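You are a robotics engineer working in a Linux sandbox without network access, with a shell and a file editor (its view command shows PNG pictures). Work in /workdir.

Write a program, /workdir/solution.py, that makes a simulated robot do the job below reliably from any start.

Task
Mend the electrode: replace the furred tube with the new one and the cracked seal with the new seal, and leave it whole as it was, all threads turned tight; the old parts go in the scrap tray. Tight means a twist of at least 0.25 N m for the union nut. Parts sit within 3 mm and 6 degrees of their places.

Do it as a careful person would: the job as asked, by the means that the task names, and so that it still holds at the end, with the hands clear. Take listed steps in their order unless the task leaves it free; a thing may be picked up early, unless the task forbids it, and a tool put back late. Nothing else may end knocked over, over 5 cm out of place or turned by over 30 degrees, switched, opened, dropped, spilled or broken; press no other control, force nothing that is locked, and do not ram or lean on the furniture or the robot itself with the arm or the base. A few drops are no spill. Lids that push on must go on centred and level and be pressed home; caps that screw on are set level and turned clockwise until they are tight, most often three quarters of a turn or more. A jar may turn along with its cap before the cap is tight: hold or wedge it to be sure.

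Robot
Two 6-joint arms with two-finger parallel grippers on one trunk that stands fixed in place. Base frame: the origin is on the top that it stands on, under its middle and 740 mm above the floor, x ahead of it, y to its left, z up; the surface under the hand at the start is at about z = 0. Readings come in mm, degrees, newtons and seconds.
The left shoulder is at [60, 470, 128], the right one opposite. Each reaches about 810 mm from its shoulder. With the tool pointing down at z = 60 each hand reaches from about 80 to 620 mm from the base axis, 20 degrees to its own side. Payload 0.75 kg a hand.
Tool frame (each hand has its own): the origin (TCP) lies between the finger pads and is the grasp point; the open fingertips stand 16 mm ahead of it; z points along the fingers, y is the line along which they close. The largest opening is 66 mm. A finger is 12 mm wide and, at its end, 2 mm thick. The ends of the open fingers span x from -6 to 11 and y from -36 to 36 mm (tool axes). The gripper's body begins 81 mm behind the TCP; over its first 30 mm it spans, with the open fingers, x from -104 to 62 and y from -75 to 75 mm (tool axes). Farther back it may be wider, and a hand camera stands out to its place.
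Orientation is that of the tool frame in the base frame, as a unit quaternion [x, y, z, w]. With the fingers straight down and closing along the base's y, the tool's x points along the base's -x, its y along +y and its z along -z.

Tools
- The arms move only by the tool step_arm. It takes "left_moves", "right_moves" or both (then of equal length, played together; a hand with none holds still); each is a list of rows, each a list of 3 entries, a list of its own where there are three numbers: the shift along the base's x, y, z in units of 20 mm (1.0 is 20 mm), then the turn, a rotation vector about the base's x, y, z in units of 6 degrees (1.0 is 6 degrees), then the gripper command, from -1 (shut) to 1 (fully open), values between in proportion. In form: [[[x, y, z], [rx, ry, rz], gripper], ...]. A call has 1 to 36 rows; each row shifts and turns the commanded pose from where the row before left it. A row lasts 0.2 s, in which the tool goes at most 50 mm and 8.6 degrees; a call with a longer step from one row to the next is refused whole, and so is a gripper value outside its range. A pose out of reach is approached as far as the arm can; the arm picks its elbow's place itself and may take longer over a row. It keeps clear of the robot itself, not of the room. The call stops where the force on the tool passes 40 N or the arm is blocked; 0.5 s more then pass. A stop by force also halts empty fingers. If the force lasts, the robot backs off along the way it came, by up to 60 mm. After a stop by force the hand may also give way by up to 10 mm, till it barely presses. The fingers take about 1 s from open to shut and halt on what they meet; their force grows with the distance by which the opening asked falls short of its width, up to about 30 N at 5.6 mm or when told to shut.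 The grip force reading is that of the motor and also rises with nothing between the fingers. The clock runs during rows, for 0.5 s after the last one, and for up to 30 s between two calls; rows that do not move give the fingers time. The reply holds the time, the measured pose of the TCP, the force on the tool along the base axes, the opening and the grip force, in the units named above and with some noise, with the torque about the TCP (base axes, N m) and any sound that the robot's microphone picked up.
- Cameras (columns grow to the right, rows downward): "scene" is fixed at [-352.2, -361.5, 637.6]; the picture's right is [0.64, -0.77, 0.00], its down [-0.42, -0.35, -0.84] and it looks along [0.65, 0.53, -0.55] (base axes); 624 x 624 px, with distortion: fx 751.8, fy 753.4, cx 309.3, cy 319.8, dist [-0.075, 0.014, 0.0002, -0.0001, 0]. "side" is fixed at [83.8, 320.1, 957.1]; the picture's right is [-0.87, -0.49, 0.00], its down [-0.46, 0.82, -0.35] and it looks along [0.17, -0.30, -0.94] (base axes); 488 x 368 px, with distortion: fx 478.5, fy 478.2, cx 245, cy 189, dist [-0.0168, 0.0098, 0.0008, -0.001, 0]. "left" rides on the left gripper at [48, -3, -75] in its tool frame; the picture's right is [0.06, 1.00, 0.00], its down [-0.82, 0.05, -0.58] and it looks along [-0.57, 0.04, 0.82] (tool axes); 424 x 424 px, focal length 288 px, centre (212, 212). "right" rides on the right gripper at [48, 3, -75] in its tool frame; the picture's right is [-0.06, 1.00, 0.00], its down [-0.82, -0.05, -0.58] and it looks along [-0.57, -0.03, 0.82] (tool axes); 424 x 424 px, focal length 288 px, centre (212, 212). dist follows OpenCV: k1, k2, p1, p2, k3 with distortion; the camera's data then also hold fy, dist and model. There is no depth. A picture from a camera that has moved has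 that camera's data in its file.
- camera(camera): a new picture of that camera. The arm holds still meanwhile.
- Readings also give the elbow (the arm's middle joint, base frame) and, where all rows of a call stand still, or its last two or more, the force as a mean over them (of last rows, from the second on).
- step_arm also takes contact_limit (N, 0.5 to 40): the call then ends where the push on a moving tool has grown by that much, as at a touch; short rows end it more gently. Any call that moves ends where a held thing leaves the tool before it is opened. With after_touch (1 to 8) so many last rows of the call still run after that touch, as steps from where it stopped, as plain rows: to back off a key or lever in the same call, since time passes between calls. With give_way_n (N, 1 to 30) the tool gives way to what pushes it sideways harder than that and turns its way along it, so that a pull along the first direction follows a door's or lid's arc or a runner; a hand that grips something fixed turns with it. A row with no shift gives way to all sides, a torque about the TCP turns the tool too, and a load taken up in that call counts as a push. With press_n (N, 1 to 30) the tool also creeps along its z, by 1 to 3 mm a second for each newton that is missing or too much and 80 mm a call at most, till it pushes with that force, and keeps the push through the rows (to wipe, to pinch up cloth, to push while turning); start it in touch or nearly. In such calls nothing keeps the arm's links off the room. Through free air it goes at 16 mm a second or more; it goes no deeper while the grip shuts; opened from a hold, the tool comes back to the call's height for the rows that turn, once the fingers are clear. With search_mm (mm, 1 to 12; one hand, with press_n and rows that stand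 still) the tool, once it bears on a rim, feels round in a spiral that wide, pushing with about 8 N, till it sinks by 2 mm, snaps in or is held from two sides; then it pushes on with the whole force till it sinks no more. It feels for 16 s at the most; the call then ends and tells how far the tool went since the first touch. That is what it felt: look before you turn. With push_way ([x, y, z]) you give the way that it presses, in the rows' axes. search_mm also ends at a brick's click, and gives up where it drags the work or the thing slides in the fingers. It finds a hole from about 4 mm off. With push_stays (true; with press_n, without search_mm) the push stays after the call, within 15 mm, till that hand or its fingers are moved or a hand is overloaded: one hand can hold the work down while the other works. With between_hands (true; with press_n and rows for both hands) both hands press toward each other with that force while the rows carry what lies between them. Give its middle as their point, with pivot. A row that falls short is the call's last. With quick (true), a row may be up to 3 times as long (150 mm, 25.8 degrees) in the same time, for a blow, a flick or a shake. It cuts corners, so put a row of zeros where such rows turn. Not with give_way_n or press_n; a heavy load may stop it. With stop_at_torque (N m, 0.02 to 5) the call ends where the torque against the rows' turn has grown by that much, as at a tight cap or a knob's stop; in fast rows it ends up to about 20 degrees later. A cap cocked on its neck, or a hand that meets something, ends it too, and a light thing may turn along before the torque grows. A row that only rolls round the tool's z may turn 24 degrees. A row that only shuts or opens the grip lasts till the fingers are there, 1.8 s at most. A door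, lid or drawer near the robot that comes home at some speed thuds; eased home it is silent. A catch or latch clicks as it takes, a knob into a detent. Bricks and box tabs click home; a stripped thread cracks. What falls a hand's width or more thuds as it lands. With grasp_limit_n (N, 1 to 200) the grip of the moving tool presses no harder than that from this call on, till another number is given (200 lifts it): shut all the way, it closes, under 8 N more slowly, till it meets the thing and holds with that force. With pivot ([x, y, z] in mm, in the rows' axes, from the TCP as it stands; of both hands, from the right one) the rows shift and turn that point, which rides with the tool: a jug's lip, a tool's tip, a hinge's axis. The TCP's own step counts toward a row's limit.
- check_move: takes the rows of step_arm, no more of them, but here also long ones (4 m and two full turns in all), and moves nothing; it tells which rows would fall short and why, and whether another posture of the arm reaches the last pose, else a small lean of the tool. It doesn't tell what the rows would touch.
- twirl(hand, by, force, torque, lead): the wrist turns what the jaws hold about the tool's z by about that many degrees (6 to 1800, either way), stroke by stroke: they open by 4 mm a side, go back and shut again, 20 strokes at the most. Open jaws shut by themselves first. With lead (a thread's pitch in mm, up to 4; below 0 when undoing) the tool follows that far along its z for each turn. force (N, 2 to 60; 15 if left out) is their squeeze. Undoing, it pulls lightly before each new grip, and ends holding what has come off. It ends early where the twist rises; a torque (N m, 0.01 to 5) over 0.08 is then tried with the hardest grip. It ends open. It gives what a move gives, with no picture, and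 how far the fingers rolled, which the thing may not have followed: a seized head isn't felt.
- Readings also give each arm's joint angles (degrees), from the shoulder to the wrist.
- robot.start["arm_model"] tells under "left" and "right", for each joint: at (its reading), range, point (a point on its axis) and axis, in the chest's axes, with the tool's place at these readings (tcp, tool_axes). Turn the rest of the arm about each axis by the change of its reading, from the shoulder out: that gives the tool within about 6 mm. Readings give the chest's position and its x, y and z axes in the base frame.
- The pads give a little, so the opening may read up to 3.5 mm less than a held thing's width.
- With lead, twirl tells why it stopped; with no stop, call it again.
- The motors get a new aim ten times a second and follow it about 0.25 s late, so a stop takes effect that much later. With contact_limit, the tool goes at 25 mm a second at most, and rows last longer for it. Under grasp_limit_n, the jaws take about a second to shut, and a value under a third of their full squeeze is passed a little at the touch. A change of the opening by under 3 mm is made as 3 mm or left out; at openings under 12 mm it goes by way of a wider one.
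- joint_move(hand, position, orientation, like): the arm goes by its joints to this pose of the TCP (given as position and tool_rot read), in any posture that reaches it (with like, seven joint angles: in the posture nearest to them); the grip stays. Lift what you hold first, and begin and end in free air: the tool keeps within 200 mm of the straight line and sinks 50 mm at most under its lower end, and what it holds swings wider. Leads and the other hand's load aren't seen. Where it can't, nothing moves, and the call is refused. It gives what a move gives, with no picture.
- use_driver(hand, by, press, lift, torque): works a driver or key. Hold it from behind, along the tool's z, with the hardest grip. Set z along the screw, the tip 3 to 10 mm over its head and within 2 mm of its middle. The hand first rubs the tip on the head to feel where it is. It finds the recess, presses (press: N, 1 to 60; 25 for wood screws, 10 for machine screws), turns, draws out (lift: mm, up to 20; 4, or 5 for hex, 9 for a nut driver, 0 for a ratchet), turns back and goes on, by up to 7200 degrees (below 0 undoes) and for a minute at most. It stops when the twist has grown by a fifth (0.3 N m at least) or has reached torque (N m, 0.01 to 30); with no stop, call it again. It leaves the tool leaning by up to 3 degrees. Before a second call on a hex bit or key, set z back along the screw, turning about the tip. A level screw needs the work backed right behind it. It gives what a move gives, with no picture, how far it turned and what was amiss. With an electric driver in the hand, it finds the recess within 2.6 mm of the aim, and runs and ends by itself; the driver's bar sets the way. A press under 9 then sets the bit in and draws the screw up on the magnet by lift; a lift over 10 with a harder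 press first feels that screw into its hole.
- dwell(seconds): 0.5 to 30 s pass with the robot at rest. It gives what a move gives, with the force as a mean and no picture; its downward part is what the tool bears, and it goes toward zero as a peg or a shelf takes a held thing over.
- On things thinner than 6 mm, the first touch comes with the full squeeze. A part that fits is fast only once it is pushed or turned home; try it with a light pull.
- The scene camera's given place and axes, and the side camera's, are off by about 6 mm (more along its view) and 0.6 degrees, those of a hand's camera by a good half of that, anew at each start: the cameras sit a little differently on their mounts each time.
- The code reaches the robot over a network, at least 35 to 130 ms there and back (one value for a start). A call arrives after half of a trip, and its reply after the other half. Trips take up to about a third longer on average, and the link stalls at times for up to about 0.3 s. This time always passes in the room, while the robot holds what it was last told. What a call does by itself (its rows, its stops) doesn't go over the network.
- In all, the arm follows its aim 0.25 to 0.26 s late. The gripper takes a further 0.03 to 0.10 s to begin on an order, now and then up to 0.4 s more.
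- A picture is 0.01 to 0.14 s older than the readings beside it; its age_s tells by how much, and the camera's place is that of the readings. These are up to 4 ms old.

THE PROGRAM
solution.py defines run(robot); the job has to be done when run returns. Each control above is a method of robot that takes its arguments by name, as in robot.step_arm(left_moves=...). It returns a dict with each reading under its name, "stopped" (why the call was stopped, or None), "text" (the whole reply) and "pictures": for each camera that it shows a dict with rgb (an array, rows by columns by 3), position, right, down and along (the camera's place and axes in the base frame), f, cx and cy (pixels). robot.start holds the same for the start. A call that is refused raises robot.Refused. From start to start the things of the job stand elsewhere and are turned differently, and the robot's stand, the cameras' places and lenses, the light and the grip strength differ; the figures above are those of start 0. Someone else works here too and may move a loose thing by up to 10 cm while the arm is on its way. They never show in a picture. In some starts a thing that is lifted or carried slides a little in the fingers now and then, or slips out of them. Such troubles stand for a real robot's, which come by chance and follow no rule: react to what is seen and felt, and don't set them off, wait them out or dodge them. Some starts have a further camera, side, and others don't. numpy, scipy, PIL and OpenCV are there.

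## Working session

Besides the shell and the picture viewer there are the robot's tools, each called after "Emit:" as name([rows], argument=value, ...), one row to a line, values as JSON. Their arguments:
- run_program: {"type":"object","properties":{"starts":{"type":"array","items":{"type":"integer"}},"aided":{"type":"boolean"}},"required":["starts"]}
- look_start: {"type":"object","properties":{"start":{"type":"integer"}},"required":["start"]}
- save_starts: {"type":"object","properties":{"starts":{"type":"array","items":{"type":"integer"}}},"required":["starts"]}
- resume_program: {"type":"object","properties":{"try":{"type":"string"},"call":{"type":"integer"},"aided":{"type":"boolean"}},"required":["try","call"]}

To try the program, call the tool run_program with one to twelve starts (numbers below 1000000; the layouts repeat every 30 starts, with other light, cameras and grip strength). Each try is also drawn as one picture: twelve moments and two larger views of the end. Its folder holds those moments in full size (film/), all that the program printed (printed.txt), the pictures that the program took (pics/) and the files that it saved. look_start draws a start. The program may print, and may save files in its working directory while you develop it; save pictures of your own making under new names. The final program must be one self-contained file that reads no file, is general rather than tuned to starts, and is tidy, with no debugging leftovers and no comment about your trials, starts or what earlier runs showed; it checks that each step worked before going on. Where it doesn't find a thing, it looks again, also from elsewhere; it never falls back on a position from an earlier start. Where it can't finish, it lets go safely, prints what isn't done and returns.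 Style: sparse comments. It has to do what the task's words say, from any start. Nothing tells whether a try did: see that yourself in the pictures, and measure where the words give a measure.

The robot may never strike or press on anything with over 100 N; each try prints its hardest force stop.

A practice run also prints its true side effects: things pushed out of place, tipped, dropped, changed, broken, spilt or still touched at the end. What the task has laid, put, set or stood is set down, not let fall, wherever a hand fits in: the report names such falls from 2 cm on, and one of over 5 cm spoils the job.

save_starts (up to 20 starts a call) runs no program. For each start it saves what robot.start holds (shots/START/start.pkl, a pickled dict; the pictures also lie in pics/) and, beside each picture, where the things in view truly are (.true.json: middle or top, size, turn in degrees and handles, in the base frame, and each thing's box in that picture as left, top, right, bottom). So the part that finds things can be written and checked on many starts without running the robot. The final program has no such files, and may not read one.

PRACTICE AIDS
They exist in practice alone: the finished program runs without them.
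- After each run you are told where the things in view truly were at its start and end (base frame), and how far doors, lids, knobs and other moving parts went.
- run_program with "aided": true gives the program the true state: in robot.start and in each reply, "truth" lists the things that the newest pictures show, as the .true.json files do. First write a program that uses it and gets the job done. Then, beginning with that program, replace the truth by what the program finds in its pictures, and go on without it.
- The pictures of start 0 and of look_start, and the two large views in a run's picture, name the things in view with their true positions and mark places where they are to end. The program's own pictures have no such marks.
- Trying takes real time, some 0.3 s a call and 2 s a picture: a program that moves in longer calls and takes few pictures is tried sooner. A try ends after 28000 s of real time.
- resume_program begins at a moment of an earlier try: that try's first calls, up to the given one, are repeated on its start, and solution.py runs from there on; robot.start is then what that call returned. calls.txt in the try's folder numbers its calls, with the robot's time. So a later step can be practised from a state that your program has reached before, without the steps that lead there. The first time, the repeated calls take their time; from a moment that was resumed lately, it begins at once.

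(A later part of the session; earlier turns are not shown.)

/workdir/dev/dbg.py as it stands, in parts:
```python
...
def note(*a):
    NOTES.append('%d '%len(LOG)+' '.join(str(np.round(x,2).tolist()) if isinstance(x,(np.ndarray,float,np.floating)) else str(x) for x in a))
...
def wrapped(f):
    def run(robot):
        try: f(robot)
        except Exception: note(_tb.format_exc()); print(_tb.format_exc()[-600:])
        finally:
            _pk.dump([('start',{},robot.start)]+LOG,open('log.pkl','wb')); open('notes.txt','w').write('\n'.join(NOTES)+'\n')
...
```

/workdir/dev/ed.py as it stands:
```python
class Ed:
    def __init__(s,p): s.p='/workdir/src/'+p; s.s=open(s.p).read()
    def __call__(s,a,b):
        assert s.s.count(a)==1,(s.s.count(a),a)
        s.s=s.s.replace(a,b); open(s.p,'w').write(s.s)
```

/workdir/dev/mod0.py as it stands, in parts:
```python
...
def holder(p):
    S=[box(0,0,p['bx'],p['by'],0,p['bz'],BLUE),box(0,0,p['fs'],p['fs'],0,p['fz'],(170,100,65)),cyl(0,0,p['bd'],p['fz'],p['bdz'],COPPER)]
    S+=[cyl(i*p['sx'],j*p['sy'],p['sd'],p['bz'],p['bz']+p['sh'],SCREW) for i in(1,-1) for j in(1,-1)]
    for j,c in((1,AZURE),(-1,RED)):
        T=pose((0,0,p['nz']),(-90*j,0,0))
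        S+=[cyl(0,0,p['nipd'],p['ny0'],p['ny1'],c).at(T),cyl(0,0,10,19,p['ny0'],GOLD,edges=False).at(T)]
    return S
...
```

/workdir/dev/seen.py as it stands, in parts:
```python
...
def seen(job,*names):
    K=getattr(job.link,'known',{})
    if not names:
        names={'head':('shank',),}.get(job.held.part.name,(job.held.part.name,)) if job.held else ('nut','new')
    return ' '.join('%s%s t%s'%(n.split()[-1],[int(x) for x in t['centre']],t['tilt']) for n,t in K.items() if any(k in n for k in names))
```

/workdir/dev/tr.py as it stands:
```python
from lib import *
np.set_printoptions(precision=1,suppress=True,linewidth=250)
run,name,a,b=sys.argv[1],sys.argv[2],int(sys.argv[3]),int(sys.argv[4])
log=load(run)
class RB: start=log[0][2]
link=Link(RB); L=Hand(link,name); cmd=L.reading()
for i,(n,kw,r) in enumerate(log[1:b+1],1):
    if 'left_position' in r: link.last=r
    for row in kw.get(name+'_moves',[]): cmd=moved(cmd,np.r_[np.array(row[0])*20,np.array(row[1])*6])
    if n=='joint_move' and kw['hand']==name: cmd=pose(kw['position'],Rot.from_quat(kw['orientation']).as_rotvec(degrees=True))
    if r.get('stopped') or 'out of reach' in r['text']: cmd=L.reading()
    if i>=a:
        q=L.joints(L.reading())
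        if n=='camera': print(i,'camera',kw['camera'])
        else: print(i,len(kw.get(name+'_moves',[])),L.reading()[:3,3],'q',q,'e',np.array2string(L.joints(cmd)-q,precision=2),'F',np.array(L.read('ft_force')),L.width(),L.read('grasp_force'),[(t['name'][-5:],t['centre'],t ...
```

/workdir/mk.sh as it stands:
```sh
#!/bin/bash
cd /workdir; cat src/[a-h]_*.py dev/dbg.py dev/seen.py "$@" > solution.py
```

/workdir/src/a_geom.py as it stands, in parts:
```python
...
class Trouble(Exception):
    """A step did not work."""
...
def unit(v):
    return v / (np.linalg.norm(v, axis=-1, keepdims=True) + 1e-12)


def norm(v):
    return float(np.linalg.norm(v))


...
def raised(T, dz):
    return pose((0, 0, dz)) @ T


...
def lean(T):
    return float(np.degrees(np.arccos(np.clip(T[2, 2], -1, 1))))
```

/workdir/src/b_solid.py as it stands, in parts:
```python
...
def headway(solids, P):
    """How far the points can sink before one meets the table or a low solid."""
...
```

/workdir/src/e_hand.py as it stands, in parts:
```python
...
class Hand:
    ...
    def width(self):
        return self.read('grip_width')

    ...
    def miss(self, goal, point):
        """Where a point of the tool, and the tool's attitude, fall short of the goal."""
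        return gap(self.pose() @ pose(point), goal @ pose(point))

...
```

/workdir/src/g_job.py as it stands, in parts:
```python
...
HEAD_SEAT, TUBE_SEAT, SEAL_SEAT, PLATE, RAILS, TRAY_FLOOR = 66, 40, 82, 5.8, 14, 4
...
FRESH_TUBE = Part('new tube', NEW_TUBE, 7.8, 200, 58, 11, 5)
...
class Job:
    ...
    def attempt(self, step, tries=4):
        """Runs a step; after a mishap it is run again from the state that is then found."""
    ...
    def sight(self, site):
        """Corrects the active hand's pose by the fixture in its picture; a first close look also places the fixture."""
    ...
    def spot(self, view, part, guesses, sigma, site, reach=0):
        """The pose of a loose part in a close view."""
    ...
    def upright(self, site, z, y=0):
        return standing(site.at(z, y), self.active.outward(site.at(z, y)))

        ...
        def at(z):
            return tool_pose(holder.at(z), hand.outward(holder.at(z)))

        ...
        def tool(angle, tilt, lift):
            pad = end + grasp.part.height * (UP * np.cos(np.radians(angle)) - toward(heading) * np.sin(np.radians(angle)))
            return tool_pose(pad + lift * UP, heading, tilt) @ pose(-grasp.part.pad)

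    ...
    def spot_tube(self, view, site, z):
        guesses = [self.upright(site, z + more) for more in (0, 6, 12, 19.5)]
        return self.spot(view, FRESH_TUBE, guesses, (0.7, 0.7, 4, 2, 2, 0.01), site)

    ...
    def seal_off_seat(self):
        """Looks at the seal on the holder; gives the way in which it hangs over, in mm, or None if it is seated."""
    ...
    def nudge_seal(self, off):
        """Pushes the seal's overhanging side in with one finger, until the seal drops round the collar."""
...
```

Emit:
run_program(starts=[1,32,33,39,44,54], aided=true)

```text
start 1: the program ran to its end; ended at 345 s after 290 calls; force stops 0; side effects: none; picture: runs/025_start1/film.png
truly, at the start (base frame, mm): new tube middle [140.0, -12.0, 49.0], turned -90.0 degrees; new seal middle [147.0, -51.0, 14.0], turned -93.0 degrees; electrode shank middle [160.0, 150.0, 113.0], turned -90.0 degrees; spatter guard middle [160.0, 150.0, 122.0], turned -90.0 degrees; union nut middle [160.0, 150.0, 91.0], turned -90.0 degrees; electrode tip middle [160.0, 150.0, 162.0], turned -90.0 degrees; scrap tray top [270.0, -50.0, 4.0], turned -90.0 degrees; leaflet middle [483.0, 190.0, 133.0], turned -89.0 degrees; electrode holder middle [160.0, 150.0, 43.0], turned -90.0 degrees
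truly, at the end (base frame, mm): new tube middle [160.0, 150.0, 83.0], turned -88.0 degrees; new seal middle [147.0, -51.0, 14.0], turned -93.0 degrees; spatter guard middle [249.0, 383.0, 62.0], turned 110.0 degrees; union nut middle [249.0, 383.0, 31.0], turned 110.0 degrees; electrode tip middle [250.0, 383.0, 102.0], turned -42.0 degrees; furred tube middle [248.0, -52.0, 9.0], turned 20.0 degrees; cracked seal middle [276.0, -36.0, 7.0], turned -82.0 degrees; scrap tray top [268.0, -57.0, 4.0], turned -90.0 degrees; electrode holder middle [160.0, 150.0, 43.0], turned -90.0 degrees; scrap tray middle [268.0, -57.0, 13.0], turned -90.0 degrees; leaflet middle [483.0, 190.0, 133.0], turned -89.0 degrees
Traceback (most recent call last):
  File "solution.py", line 1460, in run
    try: f(robot)
         ~^^^^^^^
  File "solution.py", line 1488, in run
    note('=====',step.__name__,job.link.last['clock']); job.attempt(step)
                                                        ~~~~~~~~~~~^^^^^^
  File "solution.py", line 816, in attempt
    return step()
  File "solution.py", line 1329, in fit_tube
    raise Trouble('the new tube is not down in its seat')
<run_path>.Trouble: the new tube is not down in its seat

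start 32: the program ran to its end; ended at 497 s after 424 calls; force stops 0; side effects: none; picture: runs/025_start32/film.png
truly, at the start (base frame, mm): new tube middle [290.0, -12.0, 49.0], turned -90.0 degrees; new seal middle [290.0, -60.0, 17.0], turned -90.0 degrees; electrode shank middle [310.0, 150.0, 113.0], turned -90.0 degrees; spatter guard middle [310.0, 150.0, 122.0], turned -90.0 degrees; union nut middle [310.0, 150.0, 91.0], turned -90.0 degrees; electrode tip middle [310.0, 150.0, 162.0], turned -90.0 degrees; scrap tray top [420.0, -50.0, 4.0], turned -90.0 degrees; electrode holder middle [310.0, 150.0, 43.0], turned -90.0 degrees; leaflet middle [562.0, 279.0, 133.0], turned -96.0 degrees; scrap tray middle [420.0, -50.0, 13.0], turned -90.0 degrees
truly, at the end (base frame, mm): new tube middle [310.0, 150.0, 83.0], turned -72.0 degrees; new seal middle [310.0, 150.0, 85.0], turned -89.0 degrees; electrode shank middle [399.0, 382.0, 53.0], turned -51.0 degrees; spatter guard middle [400.0, 382.0, 62.0], turned 100.0 degrees; union nut middle [400.0, 382.0, 31.0], turned 101.0 degrees; electrode tip middle [399.0, 382.0, 102.0], turned -51.0 degrees; furred tube middle [446.0, -52.0, 8.0], turned -161.0 degrees; cracked seal middle [427.0, -35.0, 12.0], turned -90.0 degrees; scrap tray top [424.0, -55.0, 4.0], turned -90.0 degrees; electrode holder middle [310.0, 150.0, 43.0], turned -90.0 degrees; scrap tray middle [424.0, -55.0, 13.0], turned -90.0 degrees; leaflet middle [562.0, 279.0, 133.0], turned -96.0 degrees
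done

start 33: the program ran to its end; ended at 629 s after 557 calls; force stops 0; side effects: none; picture: runs/025_start33/film.png
truly, at the start (base frame, mm): new tube middle [140.0, -112.0, 49.0], turned -90.0 degrees; new seal middle [140.0, -162.0, 17.0], turned -90.0 degrees; electrode shank middle [160.0, 50.0, 113.0], turned -90.0 degrees; spatter guard middle [160.0, 50.0, 122.0], turned -90.0 degrees; union nut middle [160.0, 50.0, 91.0], turned -90.0 degrees; electrode tip middle [160.0, 50.0, 162.0], turned -90.0 degrees; scrap tray top [270.0, -150.0, 4.0], turned -90.0 degrees; electrode holder middle [160.0, 50.0, 43.0], turned -90.0 degrees; scrap tray middle [270.0, -150.0, 13.0], turned -90.0 degrees; leaflet middle [491.0, 120.0, 133.0], turned -101.0 degrees
truly, at the end (base frame, mm): new tube middle [160.0, 50.0, 83.0], turned -86.0 degrees; new seal middle [160.0, 51.0, 85.0], turned -89.0 degrees; electrode shank middle [250.0, 283.0, 53.0], turned -57.0 degrees; spatter guard middle [250.0, 282.0, 62.0], turned 90.0 degrees; union nut middle [250.0, 282.0, 31.0], turned 90.0 degrees; electrode tip middle [250.0, 283.0, 102.0], turned -57.0 degrees; furred tube middle [254.0, -143.0, 9.0], turned -20.0 degrees; cracked seal middle [288.0, -118.0, 7.0], turned -111.0 degrees; scrap tray top [274.0, -137.0, 4.0], turned -90.0 degrees; electrode holder middle [160.0, 50.0, 43.0], turned -89.0 degrees; scrap tray middle [274.0, -137.0, 13.0], turned -90.0 degrees; leaflet middle [491.0, 120.0, 133.0], turned -101.0 degrees
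done

start 39: the program ran to its end; ended at 533 s after 427 calls; force stops 0; side effects: none; picture: runs/025_start39/film.png
truly, at the start (base frame, mm): new tube middle [240.0, -62.0, 49.0], turned -90.0 degrees; new seal middle [240.0, -112.0, 17.0], turned -90.0 degrees; electrode shank middle [260.0, 100.0, 113.0], turned -90.0 degrees; spatter guard middle [260.0, 100.0, 122.0], turned -90.0 degrees; union nut middle [260.0, 100.0, 91.0], turned -90.0 degrees; electrode tip middle [260.0, 100.0, 162.0], turned -90.0 degrees; scrap tray top [340.0, -75.0, 4.0], turned -103.0 degrees; electrode holder middle [260.0, 100.0, 43.0], turned -90.0 degrees; scrap tray middle [340.0, -75.0, 13.0], turned -103.0 degrees; leaflet middle [597.0, 163.0, 133.0], turned -98.0 degrees
truly, at the end (base frame, mm): new tube middle [260.0, 100.0, 83.0], turned -79.0 degrees; new seal middle [260.0, 100.0, 85.0], turned -73.0 degrees; electrode shank middle [350.0, 333.0, 53.0], turned -54.0 degrees; spatter guard middle [350.0, 332.0, 62.0], turned 87.0 degrees; union nut middle [350.0, 332.0, 31.0], turned 87.0 degrees; electrode tip middle [350.0, 333.0, 102.0], turned -54.0 degrees; furred tube middle [367.0, -76.0, 9.0], turned -12.0 degrees; cracked seal middle [340.0, -56.0, 7.0], turned -94.0 degrees; scrap tray top [344.0, -79.0, 4.0], turned -103.0 degrees; electrode holder middle [260.0, 100.0, 43.0], turned -90.0 degrees; scrap tray middle [344.0, -79.0, 13.0], turned -103.0 degrees; leaflet middle [597.0, 163.0, 133.0], turned -98.0 degrees
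done

start 44: the program ran to its end; ended at 524 s after 451 calls; force stops 0; side effects: none; picture: runs/025_start44/film.png
truly, at the start (base frame, mm): new tube middle [240.0, -162.0, 49.0], turned -90.0 degrees; new seal middle [242.0, -209.0, 17.0], turned -93.0 degrees; electrode shank middle [260.0, 0.0, 113.0], turned -90.0 degrees; spatter guard middle [260.0, 0.0, 122.0], turned -90.0 degrees; union nut middle [260.0, 0.0, 91.0], turned -90.0 degrees; electrode tip middle [260.0, 0.0, 162.0], turned -90.0 degrees; scrap tray top [370.0, -200.0, 4.0], turned -90.0 degrees; scrap tray middle [370.0, -200.0, 13.0], turned -90.0 degrees; electrode holder middle [260.0, 0.0, 43.0], turned -90.0 degrees; leaflet middle [593.0, -52.0, 133.0], turned -105.0 degrees
truly, at the end (base frame, mm): new tube middle [261.0, 0.0, 83.0], turned -83.0 degrees; new seal middle [260.0, 0.0, 85.0], turned -81.0 degrees; electrode shank middle [350.0, 232.0, 53.0], turned -63.0 degrees; spatter guard middle [350.0, 232.0, 62.0], turned 90.0 degrees; union nut middle [351.0, 232.0, 31.0], turned 91.0 degrees; electrode tip middle [350.0, 232.0, 102.0], turned -63.0 degrees; furred tube middle [354.0, -198.0, 9.0], turned -20.0 degrees; cracked seal middle [382.0, -215.0, 7.0], turned -117.0 degrees; scrap tray top [373.0, -196.0, 4.0], turned -90.0 degrees; electrode holder middle [260.0, 0.0, 43.0], turned -90.0 degrees; scrap tray middle [373.0, -196.0, 13.0], turned -90.0 degrees; leaflet middle [593.0, -52.0, 133.0], turned -105.0 degrees
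done

start 54: the program ran to its end; ended at 511 s after 418 calls; force stops 0; side effects: none; picture: runs/025_start54/film.png
truly, at the start (base frame, mm): new tube middle [140.0, -162.0, 49.0], turned -90.0 degrees; new seal middle [140.0, -212.0, 17.0], turned -90.0 degrees; electrode shank middle [160.0, 0.0, 113.0], turned -90.0 degrees; spatter guard middle [160.0, 0.0, 122.0], turned -90.0 degrees; union nut middle [160.0, 0.0, 91.0], turned -90.0 degrees; electrode tip middle [160.0, 0.0, 162.0], turned -90.0 degrees; scrap tray top [152.0, -301.0, 4.0], turned 180.0 degrees; scrap tray middle [152.0, -301.0, 13.0], turned 180.0 degrees
truly, at the end (base frame, mm): new tube middle [160.0, 0.0, 83.0], turned -88.0 degrees; new seal middle [161.0, 0.0, 85.0], turned -79.0 degrees; electrode shank middle [250.0, 233.0, 53.0], turned -63.0 degrees; spatter guard middle [250.0, 233.0, 62.0], turned 80.0 degrees; union nut middle [250.0, 233.0, 31.0], turned 80.0 degrees; electrode tip middle [250.0, 233.0, 102.0], turned -63.0 degrees; furred tube middle [143.0, -276.0, 9.0], turned -100.0 degrees; cracked seal middle [174.0, -308.0, 7.0], turned -115.0 degrees; scrap tray top [154.0, -301.0, 4.0], turned 180.0 degrees; electrode holder middle [160.0, 0.0, 43.0], turned -90.0 degrees; scrap tray middle [154.0, -301.0, 13.0], turned 180.0 degrees; leaflet middle [494.0, 56.0, 133.0], turned -88.0 degrees
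done
```

```bash
cd /workdir && for s in 32 33 39 44 54; do echo "## $s"; sed -n '/===== trial/,$p' runs/025_start$s/notes.txt | awk '/spot new seal/{sp=$7" "$8" "$9" L"$10} /pushed/{printf " |push %d| ",$3} /TRIAL/{ if($4==0) printf "\n t%s",$3; printf " %s %s", sp, $NF} /RETRY/{printf " RETRY %s",substr($0,1,70)}'; echo; done; grep -h -E "spot new tube" runs/025_*/notes.txt | cut -c1-70 | tr '\n' ';'; grep -h litter runs/025_*/notes.txt | cut -c1-40 | tr '\n' ';'; grep RETRY runs/025_*/notes.txt | cut -c1-110
```

```text
## 32

 t0 [0.2, -1.29, 83.83] L4.74 t4 |push 64|  [-0.61, -0.0, 83.02] L3.03 t0
 t1 [-0.72, -0.66, 82.95] L1.22 t0
 t2 [0.13, -0.76, 82.51] L1.79 t0
 t3 [-0.09, -1.01, 82.57] L0.72 t0
 t4 [-1.02, -0.23, 82.99] L1.57 t0
 t5 [-0.48, -1.0, 82.7] L0.47 t0
 t6 [-0.2, 0.01, 83.02] L1.7 t0
 t7 [-0.41, 0.03, 82.82] L1.9 t0
## 33

 t0 [-0.65, 2.59, 85.12] L5.75 t7 |push -60|  [0.14, 0.33, 83.06] L1.05 t0
 t1 [0.15, 1.13, 82.87] L2.29 t0
 t2 [0.06, -0.13, 83.47] L1.2 t0
 t3 [1.81, 2.28, 85.02] L5.37 t7 |push 56|  [0.29, 0.72, 83.23] L2.83 t0
 t4 [2.82, 0.64, 84.81] L6.03 t7 |push 19|  [-0.84, 0.2, 83.62] L1.93 t0 |push 24|  [0.55, 0.65, 83.35] L2.73 t0
 t5 [-0.14, -0.33, 83.66] L1.04 t0 |push 81|  [0.2, 0.6, 83.8] L2.43 t0 |push -64|  [0.09, -0.36, 83.84] L1.58 t0 |push -83|  [-0.46, 1.04, 83.34] L2.96 t0
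 t6 [-0.14, 0.34, 83.36] L2.34 t0
 t7 [-0.29, 1.2, 82.66] L2.42 t0
## 39

 t0 [1.54, -1.77, 83.94] L6.01 t7 |push -78|  [-0.58, 0.26, 82.44] L2.96 t0
 t1 [-0.02, -0.27, 82.52] L1.69 t0
 t2 [-0.28, 0.15, 82.49] L2.02 t0
 t3 [0.07, -0.3, 82.65] L0.34 t0
 t4 [0.57, -2.86, 83.8] L6.2 t7 |push 72|  [0.13, -0.31, 82.36] L1.76 t0
 t5 [0.37, -0.18, 82.22] L2.21 t0
 t6 [-2.27, -2.76, 83.88] L6.59 t8 |push 21|  [-0.2, -0.24, 82.52] L1.68 t0
 t7 [-0.34, 0.03, 82.41] L2.48 t0
## 44

 t0 [0.37, 0.33, 82.46] L2.64 t0
 t1 [0.8, 3.56, 83.69] L5.93 t7 |push -80|  [0.01, -0.16, 82.46] L2.09 t0
 t2 [-0.01, -0.09, 82.51] L3.03 t0
 t3 [-1.79, 1.38, 83.86] L5.39 t6 |push -8|  [-0.33, 0.09, 82.73] L1.44 t0
 t4 [-0.35, 0.07, 82.9] L2.41 t0
 t5 [-0.11, -0.12, 82.44] L3.04 t0
 t6 [-0.06, -0.09, 82.45] L3.31 t0
 t7 [-0.33, 0.14, 82.68] L1.97 t0
## 54

 t0 [1.6, -1.3, 83.84] L2.36 t7 |push -25|  [0.29, -0.13, 82.62] L2.6 t0
 t1 [-0.23, 0.39, 82.34] L2.31 t0
 t2 [0.24, 0.51, 82.42] L2.51 t0
 t3 [1.79, -1.04, 83.72] L2.12 t6 |push -13|  [-0.61, 0.41, 82.44] L1.9 t0
 t4 [0.56, 2.72, 83.79] L7.6 t7 |push -87|  [0.19, -0.36, 82.63] L4.27 t0 |push -46|  [0.04, -0.5, 82.6] L4.11 t0 |push -27|  [0.16, -0.22, 82.75] L3.85 t0 |push -51| 
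 t5 [0.17, -0.21, 82.76] L3.28 t0
 t6 [0.02, 0.12, 82.68] L2.97 t0
 t7 [0.35, -0.03, 82.62] L3.11 t0
135 spot new tube 1.0 97.0 [-0.13, 0.46, 8.08] 0.35 tube[140, -12, 49];168 spot new tube 1.0 94.0 [-0.06, 0.36, 43.45] 1.08 tube[160, 150, 83;173 spot new tube 1.0 94.0 [-0.11, 0.36, 44.09] 1.37 tube[160, 150, 83;209 spot new tube 1.0 90.0 [-0.31, 0.25, 44.08] 1.33 tube[160, 150, 83;214 spot new tube 1.0 88.0 [-0.21, 0.25, 42.04] 0.59 tube[160, 150, 83;248 spot new tube 1.0 94.0 [-0.07, 0.37, 43.44] 1.19 tube[160, 150, 83;253 spot new tube 1.0 94.0 [-0.21, 0.31, 43.59] 1.15 tube[160, 150, 83;290 spot new tube 1.0 90.0 [-0.2, 0.31, 43.59] 1.15 tube[160, 150, 83];142 spot new tube 1.0 87.0 [-0.04, 0.12, 7.28] 0.48 tube[290, -12, 49];180 spot new tube 1.0 88.0 [-0.0, 0.28, 41.25] 0.65 tube[310, 150, 83];140 spot new tube 0.85 103.0 [0.02, 0.36, 5.19] 0.1 tube[140, -112, 49;186 spot new tube 0.85 73.34 [-0.08, -0.07, 40.08] 0.23 tube[160, 50, ;143 spot new tube 1.0 66.0 [-0.61, 0.05, 7.04] 0.69 tube[240, -62, 49];179 spot new tube 1.0 87.0 [0.01, 0.12, 41.2] 0.36 tube[260, 100, 83] ;147 spot new tube 0.98 120.0 [0.02, 0.18, 5.97] 0.21 tube[240, -162, 4;187 spot new tube 1.0 89.76 [0.11, -0.42, 42.37] 0.25 tube[260, 0, 83];140 spot new tube 1.0 120.0 [-0.38, -0.24, 8.94] 0.66 tube[140, -162, ;175 spot new tube 1.0 86.0 [0.08, -0.43, 42.49] 0.76 tube[160, 0, 83] ;107 litter 879.0 0.0 0.9800000190734863 ;129 litter 1372.0 879.0 0.94999998807907;113 litter 751.0 0.0 1.0399999618530273 ;136 litter 1091.0 751.0 1.01999998092651;114 litter 624.0 0.0 0.8100000023841858 ;134 litter 1038.0 624.0 0.81999999284744;113 litter 806.0 0.0 1.0099999904632568 ;136 litter 1309.0 806.0 0.99000000953674;120 litter 752.0 0.0 0.7900000214576721 ;141 litter 1160.0 752.0 0.76999998092651;115 litter 876.0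 0.0 1.1399999856948853 ;135 litter 1424.0 876.0 1.12999999523162;runs/025_start1/notes.txt:168 RETRY the new tube is not down in its seat tube[160, 150, 83] t0 seal[147, -51, 
runs/025_start1/notes.txt:209 RETRY the new tube is not down in its seat tube[160, 150, 83] t0 seal[147, -51, 
runs/025_start1/notes.txt:248 RETRY the new tube is not down in its seat tube[160, 150, 83] t0 seal[147, -51, 
runs/025_start1/notes.txt:290 RETRY the new tube is not down in its seat tube[160, 150, 83] t0 seal[147, -51, 
runs/025_start33/notes.txt:195 RETRY the new seal is not in the fingers tube[160, 50, 83] t0 seal[140, -162, 1
runs/025_start33/notes.txt:213 RETRY the new seal is not in the fingers tube[160, 50, 83] t0 seal[140, -162, 1
```

```bash
cd /workdir && sed -n '/===== fit_seal/,/===== trial 0/p' runs/025_start33/notes.txt | sed 's/ tube\[[^]]*\] t[0-9]*//; s/ nut\[[^]]*\] t[0-9]*//' | cut -c1-150 | head -32; cd dev; python tr.py 025_start33 right 190 196 'new seal' | cut -c1-200
```

```text
186 ===== fit_seal 255.8
189 sight stand g 0.97 129.0 [6.0, 2.85, -1.96, -0.72, -0.49, 1.24]  seal[140, -162, 17] t0
189 spot new seal 0.91 122.0 [-1.3, -49.75, 13.96] 0.43 seal[140, -162, 17] t0
189 spot new seal 0.9 122.0 [-1.31, -49.73, 14.0] 0.49 seal[140, -162, 17] t0
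189 rests [-1.31, -49.73, 14.0] 0.49
189 heading -15 0 77.5 10
191 sight stand 2 0.93 162.0 [5.86, 1.76, -1.28, -0.86, -0.8, 1.09]  seal[140, -162, 17] t0
195 took new seal 40.3 5.9 [-1.1, -1.4, -0.13, 0.4, 0.11, 0.43] seal[140, -162, 17] t0
195 RETRY the new seal is not in the fingers seal[140, -162, 17] t0 shank[250, 283, 53] t0 guard[250, 282, 62] t0 tip[250, 283, 102] t0 tray[274, -137
203 sight stand g 0.95 123.0 [5.18, 2.81, -2.3, -0.84, -0.79, 1.11]  seal[140, -162, 17] t0
203 spot new seal 0.92 125.0 [-1.45, -49.66, 14.13] 1.0 seal[140, -162, 17] t0
203 spot new seal 0.93 126.0 [-1.44, -49.62, 14.0] 1.01 seal[140, -162, 17] t0
203 rests [-1.44, -49.62, 14.0] 1.01
203 heading -15 0 77.5 10
205 sight stand 2 0.92 158.0 [5.59, 1.92, -1.3, -0.83, -0.72, 1.09]  seal[140, -162, 17] t0
213 took new seal 40.3 9.5 [0.18, 0.71, 0.49, 1.08, 0.18, 1.12] seal[140, -162, 17] t0
213 RETRY the new seal is not in the fingers seal[140, -162, 17] t0 shank[250, 283, 53] t0 guard[250, 282, 62] t0 tip[250, 283, 102] t0 tray[274, -137
221 sight stand g 0.97 124.0 [5.32, 3.06, -2.26, -0.81, -0.72, 1.11]  seal[140, -162, 17] t0
221 spot new seal 0.93 126.0 [-1.44, -49.68, 14.16] 0.92 seal[140, -162, 17] t0
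221 spot new seal 0.94 126.0 [-1.43, -49.59, 14.0] 1.24 seal[140, -162, 17] t0
221 rests [-1.45, -49.66, 14.25] 1.24
221 heading 0 0 77.75 10
223 sight stand 2 0.92 163.0 [6.25, 1.78, -1.6, -0.63, -0.28, 1.09]  seal[140, -162, 17] t0
227 took new seal 33.8 6.3 [3.05, -1.17, -0.65, 0.7, -0.15, -0.42] seal[136, -161, 17] t0
231 held 1 1.0 [0.39, 0.0, 0.05, -0.93, -0.48, 0.02]
231 sight holder 2 0.6 126.81 [4.51, 4.14, -1.52, -1.28, -0.92, 1.19] [-5.05, -3.6, 144.03] seal[156, 46, 146] t2
233 held 1 0.98 [0.06, 0.02, -0.08, -0.12, 0.27, 0.0]
233 sight holder 2 0.67 139.66 [5.24, 3.21, -1.2, -1.21, -0.52, 1.4] [0.15, 1.04, 131.31] seal[161, 51, 133] t1
234 held 1 0.99 [0.03, -0.0, -0.06, -0.11, 0.17, 0.0]
234 sight holder 2 0.65 135.55 [5.4, 3.17, -1.59, -1.21, -0.53, 1.47] [0.31, 0.96, 130.98] seal[161, 51, 133] t1
236 held 1 0.82 [0.56, 0.05, -0.74, 0.27, 1.75, -0.01]
236 sight holder 2 0.63 109.69 [5.85, 2.89, -1.24, -1.52, -0.31, 1.01] [-0.4, 1.13, 86.27] seal[160, 52, 87] t2
190 8 [ 136.7 -157.9   45.6] q [ 78.   -1.6 130.3  -4.4  41.   22.4] e [-0.49  0.13  0.32 -0.11 -0.75 -0.23] F [0.4 2.6 6.9] 65.9 0.0 [(' seal', [140.0, -162.0, 17.0], 0)]  
191 camera right
192 4 [ 138.7 -156.2   31.1] q [ 77.4   0.7 131.1  -4.1  37.7  21.5] e [-0.41 -0.22  0.31  0.2  -0.26 -0.17] F [0.1 3.3 5.1] 50.0 0.0 [(' seal', [140.0, -162.0, 17.0], 0)]  
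193 1 [ 139.2 -156.9   32. ] q [ 77.4   0.7 130.8  -4.1  38.6  22.2] e [ 0.05 -0.85 -0.94 -0.37  0.43  0.15] F [-0.6 -6.1 -5.1] 50.0 0.0 [(' seal', [140.0, -162.0, 17.0], 0)]  
194 1 [ 139.2 -156.4   32.2] q [ 77.5   0.8 130.7  -4.3  38.6  22.6] e [-0.09 -0.82 -0.42  0.12 -0.01 -0.38] F [ 1.9 -0.7 -0.8] 50.0 0.1 [(' seal', [140.0, -162.0, 17.0], 0)]  
195 3 [ 140.2 -156.8   32.1] q [ 77.3   0.7 130.8  -4.4  38.4  22.2] e [ 0.08 -0.77 -0.52  0.19  0.13 -0.01] F [ 0.8 -0.8  1.1] 40.3 5.9 [(' seal', [140.0, -162.0, 17.0], 0)]  
196 2 [ 140.2 -156.8   32.1] q [ 77.3   0.7 130.8  -4.4  38.4  22.2] e [ 0.08 -0.77 -0.52  0.19  0.13 -0.01] F [ 0.7 -0.3  1.4] 40.3 5.5 [(' seal', [140.0, -162.0, 17.0], 0)]  
```

```bash
cd /workdir/dev && python - <<'E'
from ed import Ed
e=Ed('e_hand.py')
e("""                   for x in (-2 + 0.35 * (z - 16), 9 - 0.15 * (z - 16)) for y in (0, 2 - 0.45 * (z - 16))]""",
"""                   for x in np.linspace(-2 + 0.35 * (z - 16), 9 - 0.15 * (z - 16), 6) for y in (0, 2 - 0.45 * (z - 16))]""")
e=Ed('g_job.py')
e("OLD_SEAL, 34.3, 8, 3.3, 13, 1.6","OLD_SEAL, 34.3, 8, 4.2, 13, 1.6")
e("NEW_SEAL, 34.3, 8, 3.3, 13, 1.6","NEW_SEAL, 34.3, 8, 4.4, 13, 1.5")
e("""            if abs(miss[2]) < part.margin:
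                break
""","""            if hand.width() > part.width + 2.5:
                goal = raised(goal, 0.7 * part.margin)
            elif abs(miss[2]) < part.margin:
                break
""")
e("""        guesses = [self.upright(site, z + more) for more in (0, 6, 12, 19.5)]
        return self.spot(view, FRESH_TUBE, guesses, (0.7, 0.7, 4, 2, 2, 0.01), site)
""","""        \"\"\"The new tube's pose: it is either down in its socket or stands on the rim.\"\"\"
        W = self.spot(view, FRESH_TUBE, [self.upright(site, z), self.upright(site, z + 19)], (0.7, 0.7, 3, 2, 2, 0.01), site)
        return self.upright(site, z) if W[2, 3] < z + 10 else W
""")
e("""        W = self.spot_tube(self.sight(holder), holder, TUBE_SEAT)
        if W[2, 3] > TUBE_SEAT + 3 or lean(W) > 5:
""","""        if self.spot_tube(self.sight(holder), holder, TUBE_SEAT)[2, 3] > TUBE_SEAT + 1:
""")
e("for more in (0, 8, 16)])","for more in (0, 3, 6, 10, 16)])")
e("headway(fixed, points) + 3,","headway(fixed, points) + 2,")
e("""        \"\"\"Looks at the seal on the holder; gives the way in which it hangs over, in mm, or None if it is seated.\"\"\"
""","""        \"\"\"Looks at the seal on the holder: a measure of its shift, lean and height, and the side where it hangs over.\"\"\"
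""")
e("""        if norm(off) < 1.3 and lean(W) < 3.5 and W[2, 3] < SEAL_SEAT + 1.5:
            return None
        return norm(off) * unit(off + 12 * W[:2, 2])
""","""        return norm(off) / 1.3 + lean(W) / 6 + (W[2, 3] - SEAL_SEAT - 0.5) / 2.5, off + 12 * W[:2, 2]
""")
e("T = grasp.tool(holder.at(SEAL_SEAT + 1.5),","T = grasp.tool(holder.at(SEAL_SEAT + 0.6),")
e("""        for nudges_left in reversed(range(4)):
            off = self.seal_off_seat()
            if off is None:
                return
            if norm(off) > 6 or not nudges_left:
                raise Trouble('the new seal is not in its seat')
            self.nudge_seal(off)
""","""        for allowed in (1.4, 1.8, 2.0, 2.1):
            amiss, side = self.seal_off_seat()
            note('amiss', amiss, seen(self, 'new seal'))
            if amiss < allowed:
                return
            if amiss > 7 or allowed > 2:
                raise Trouble('the new seal is not in its seat')
            self.nudge_seal(side)
""")
E
cat > e12.py <<'E'
@wrapped
def run(robot):
    job=Job(robot)
    for step in (job.survey,job.undo_nut,job.park_head,job.scrap_tube,job.scrap_seal,job.fit_tube,job.fit_seal,job.return_head,job.tighten_nut,job.stand_back):
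        note('=====',step.__name__,job.link.last['clock']); job.attempt(step)
    print('done')
E
sed -i 's/print(_tb.format_exc()\[-600:\])/print(_tb.format_exc()[-160:])/' dbg.py; cd ..; ./mk.sh dev/e12.py
```

```text
(no output)
```

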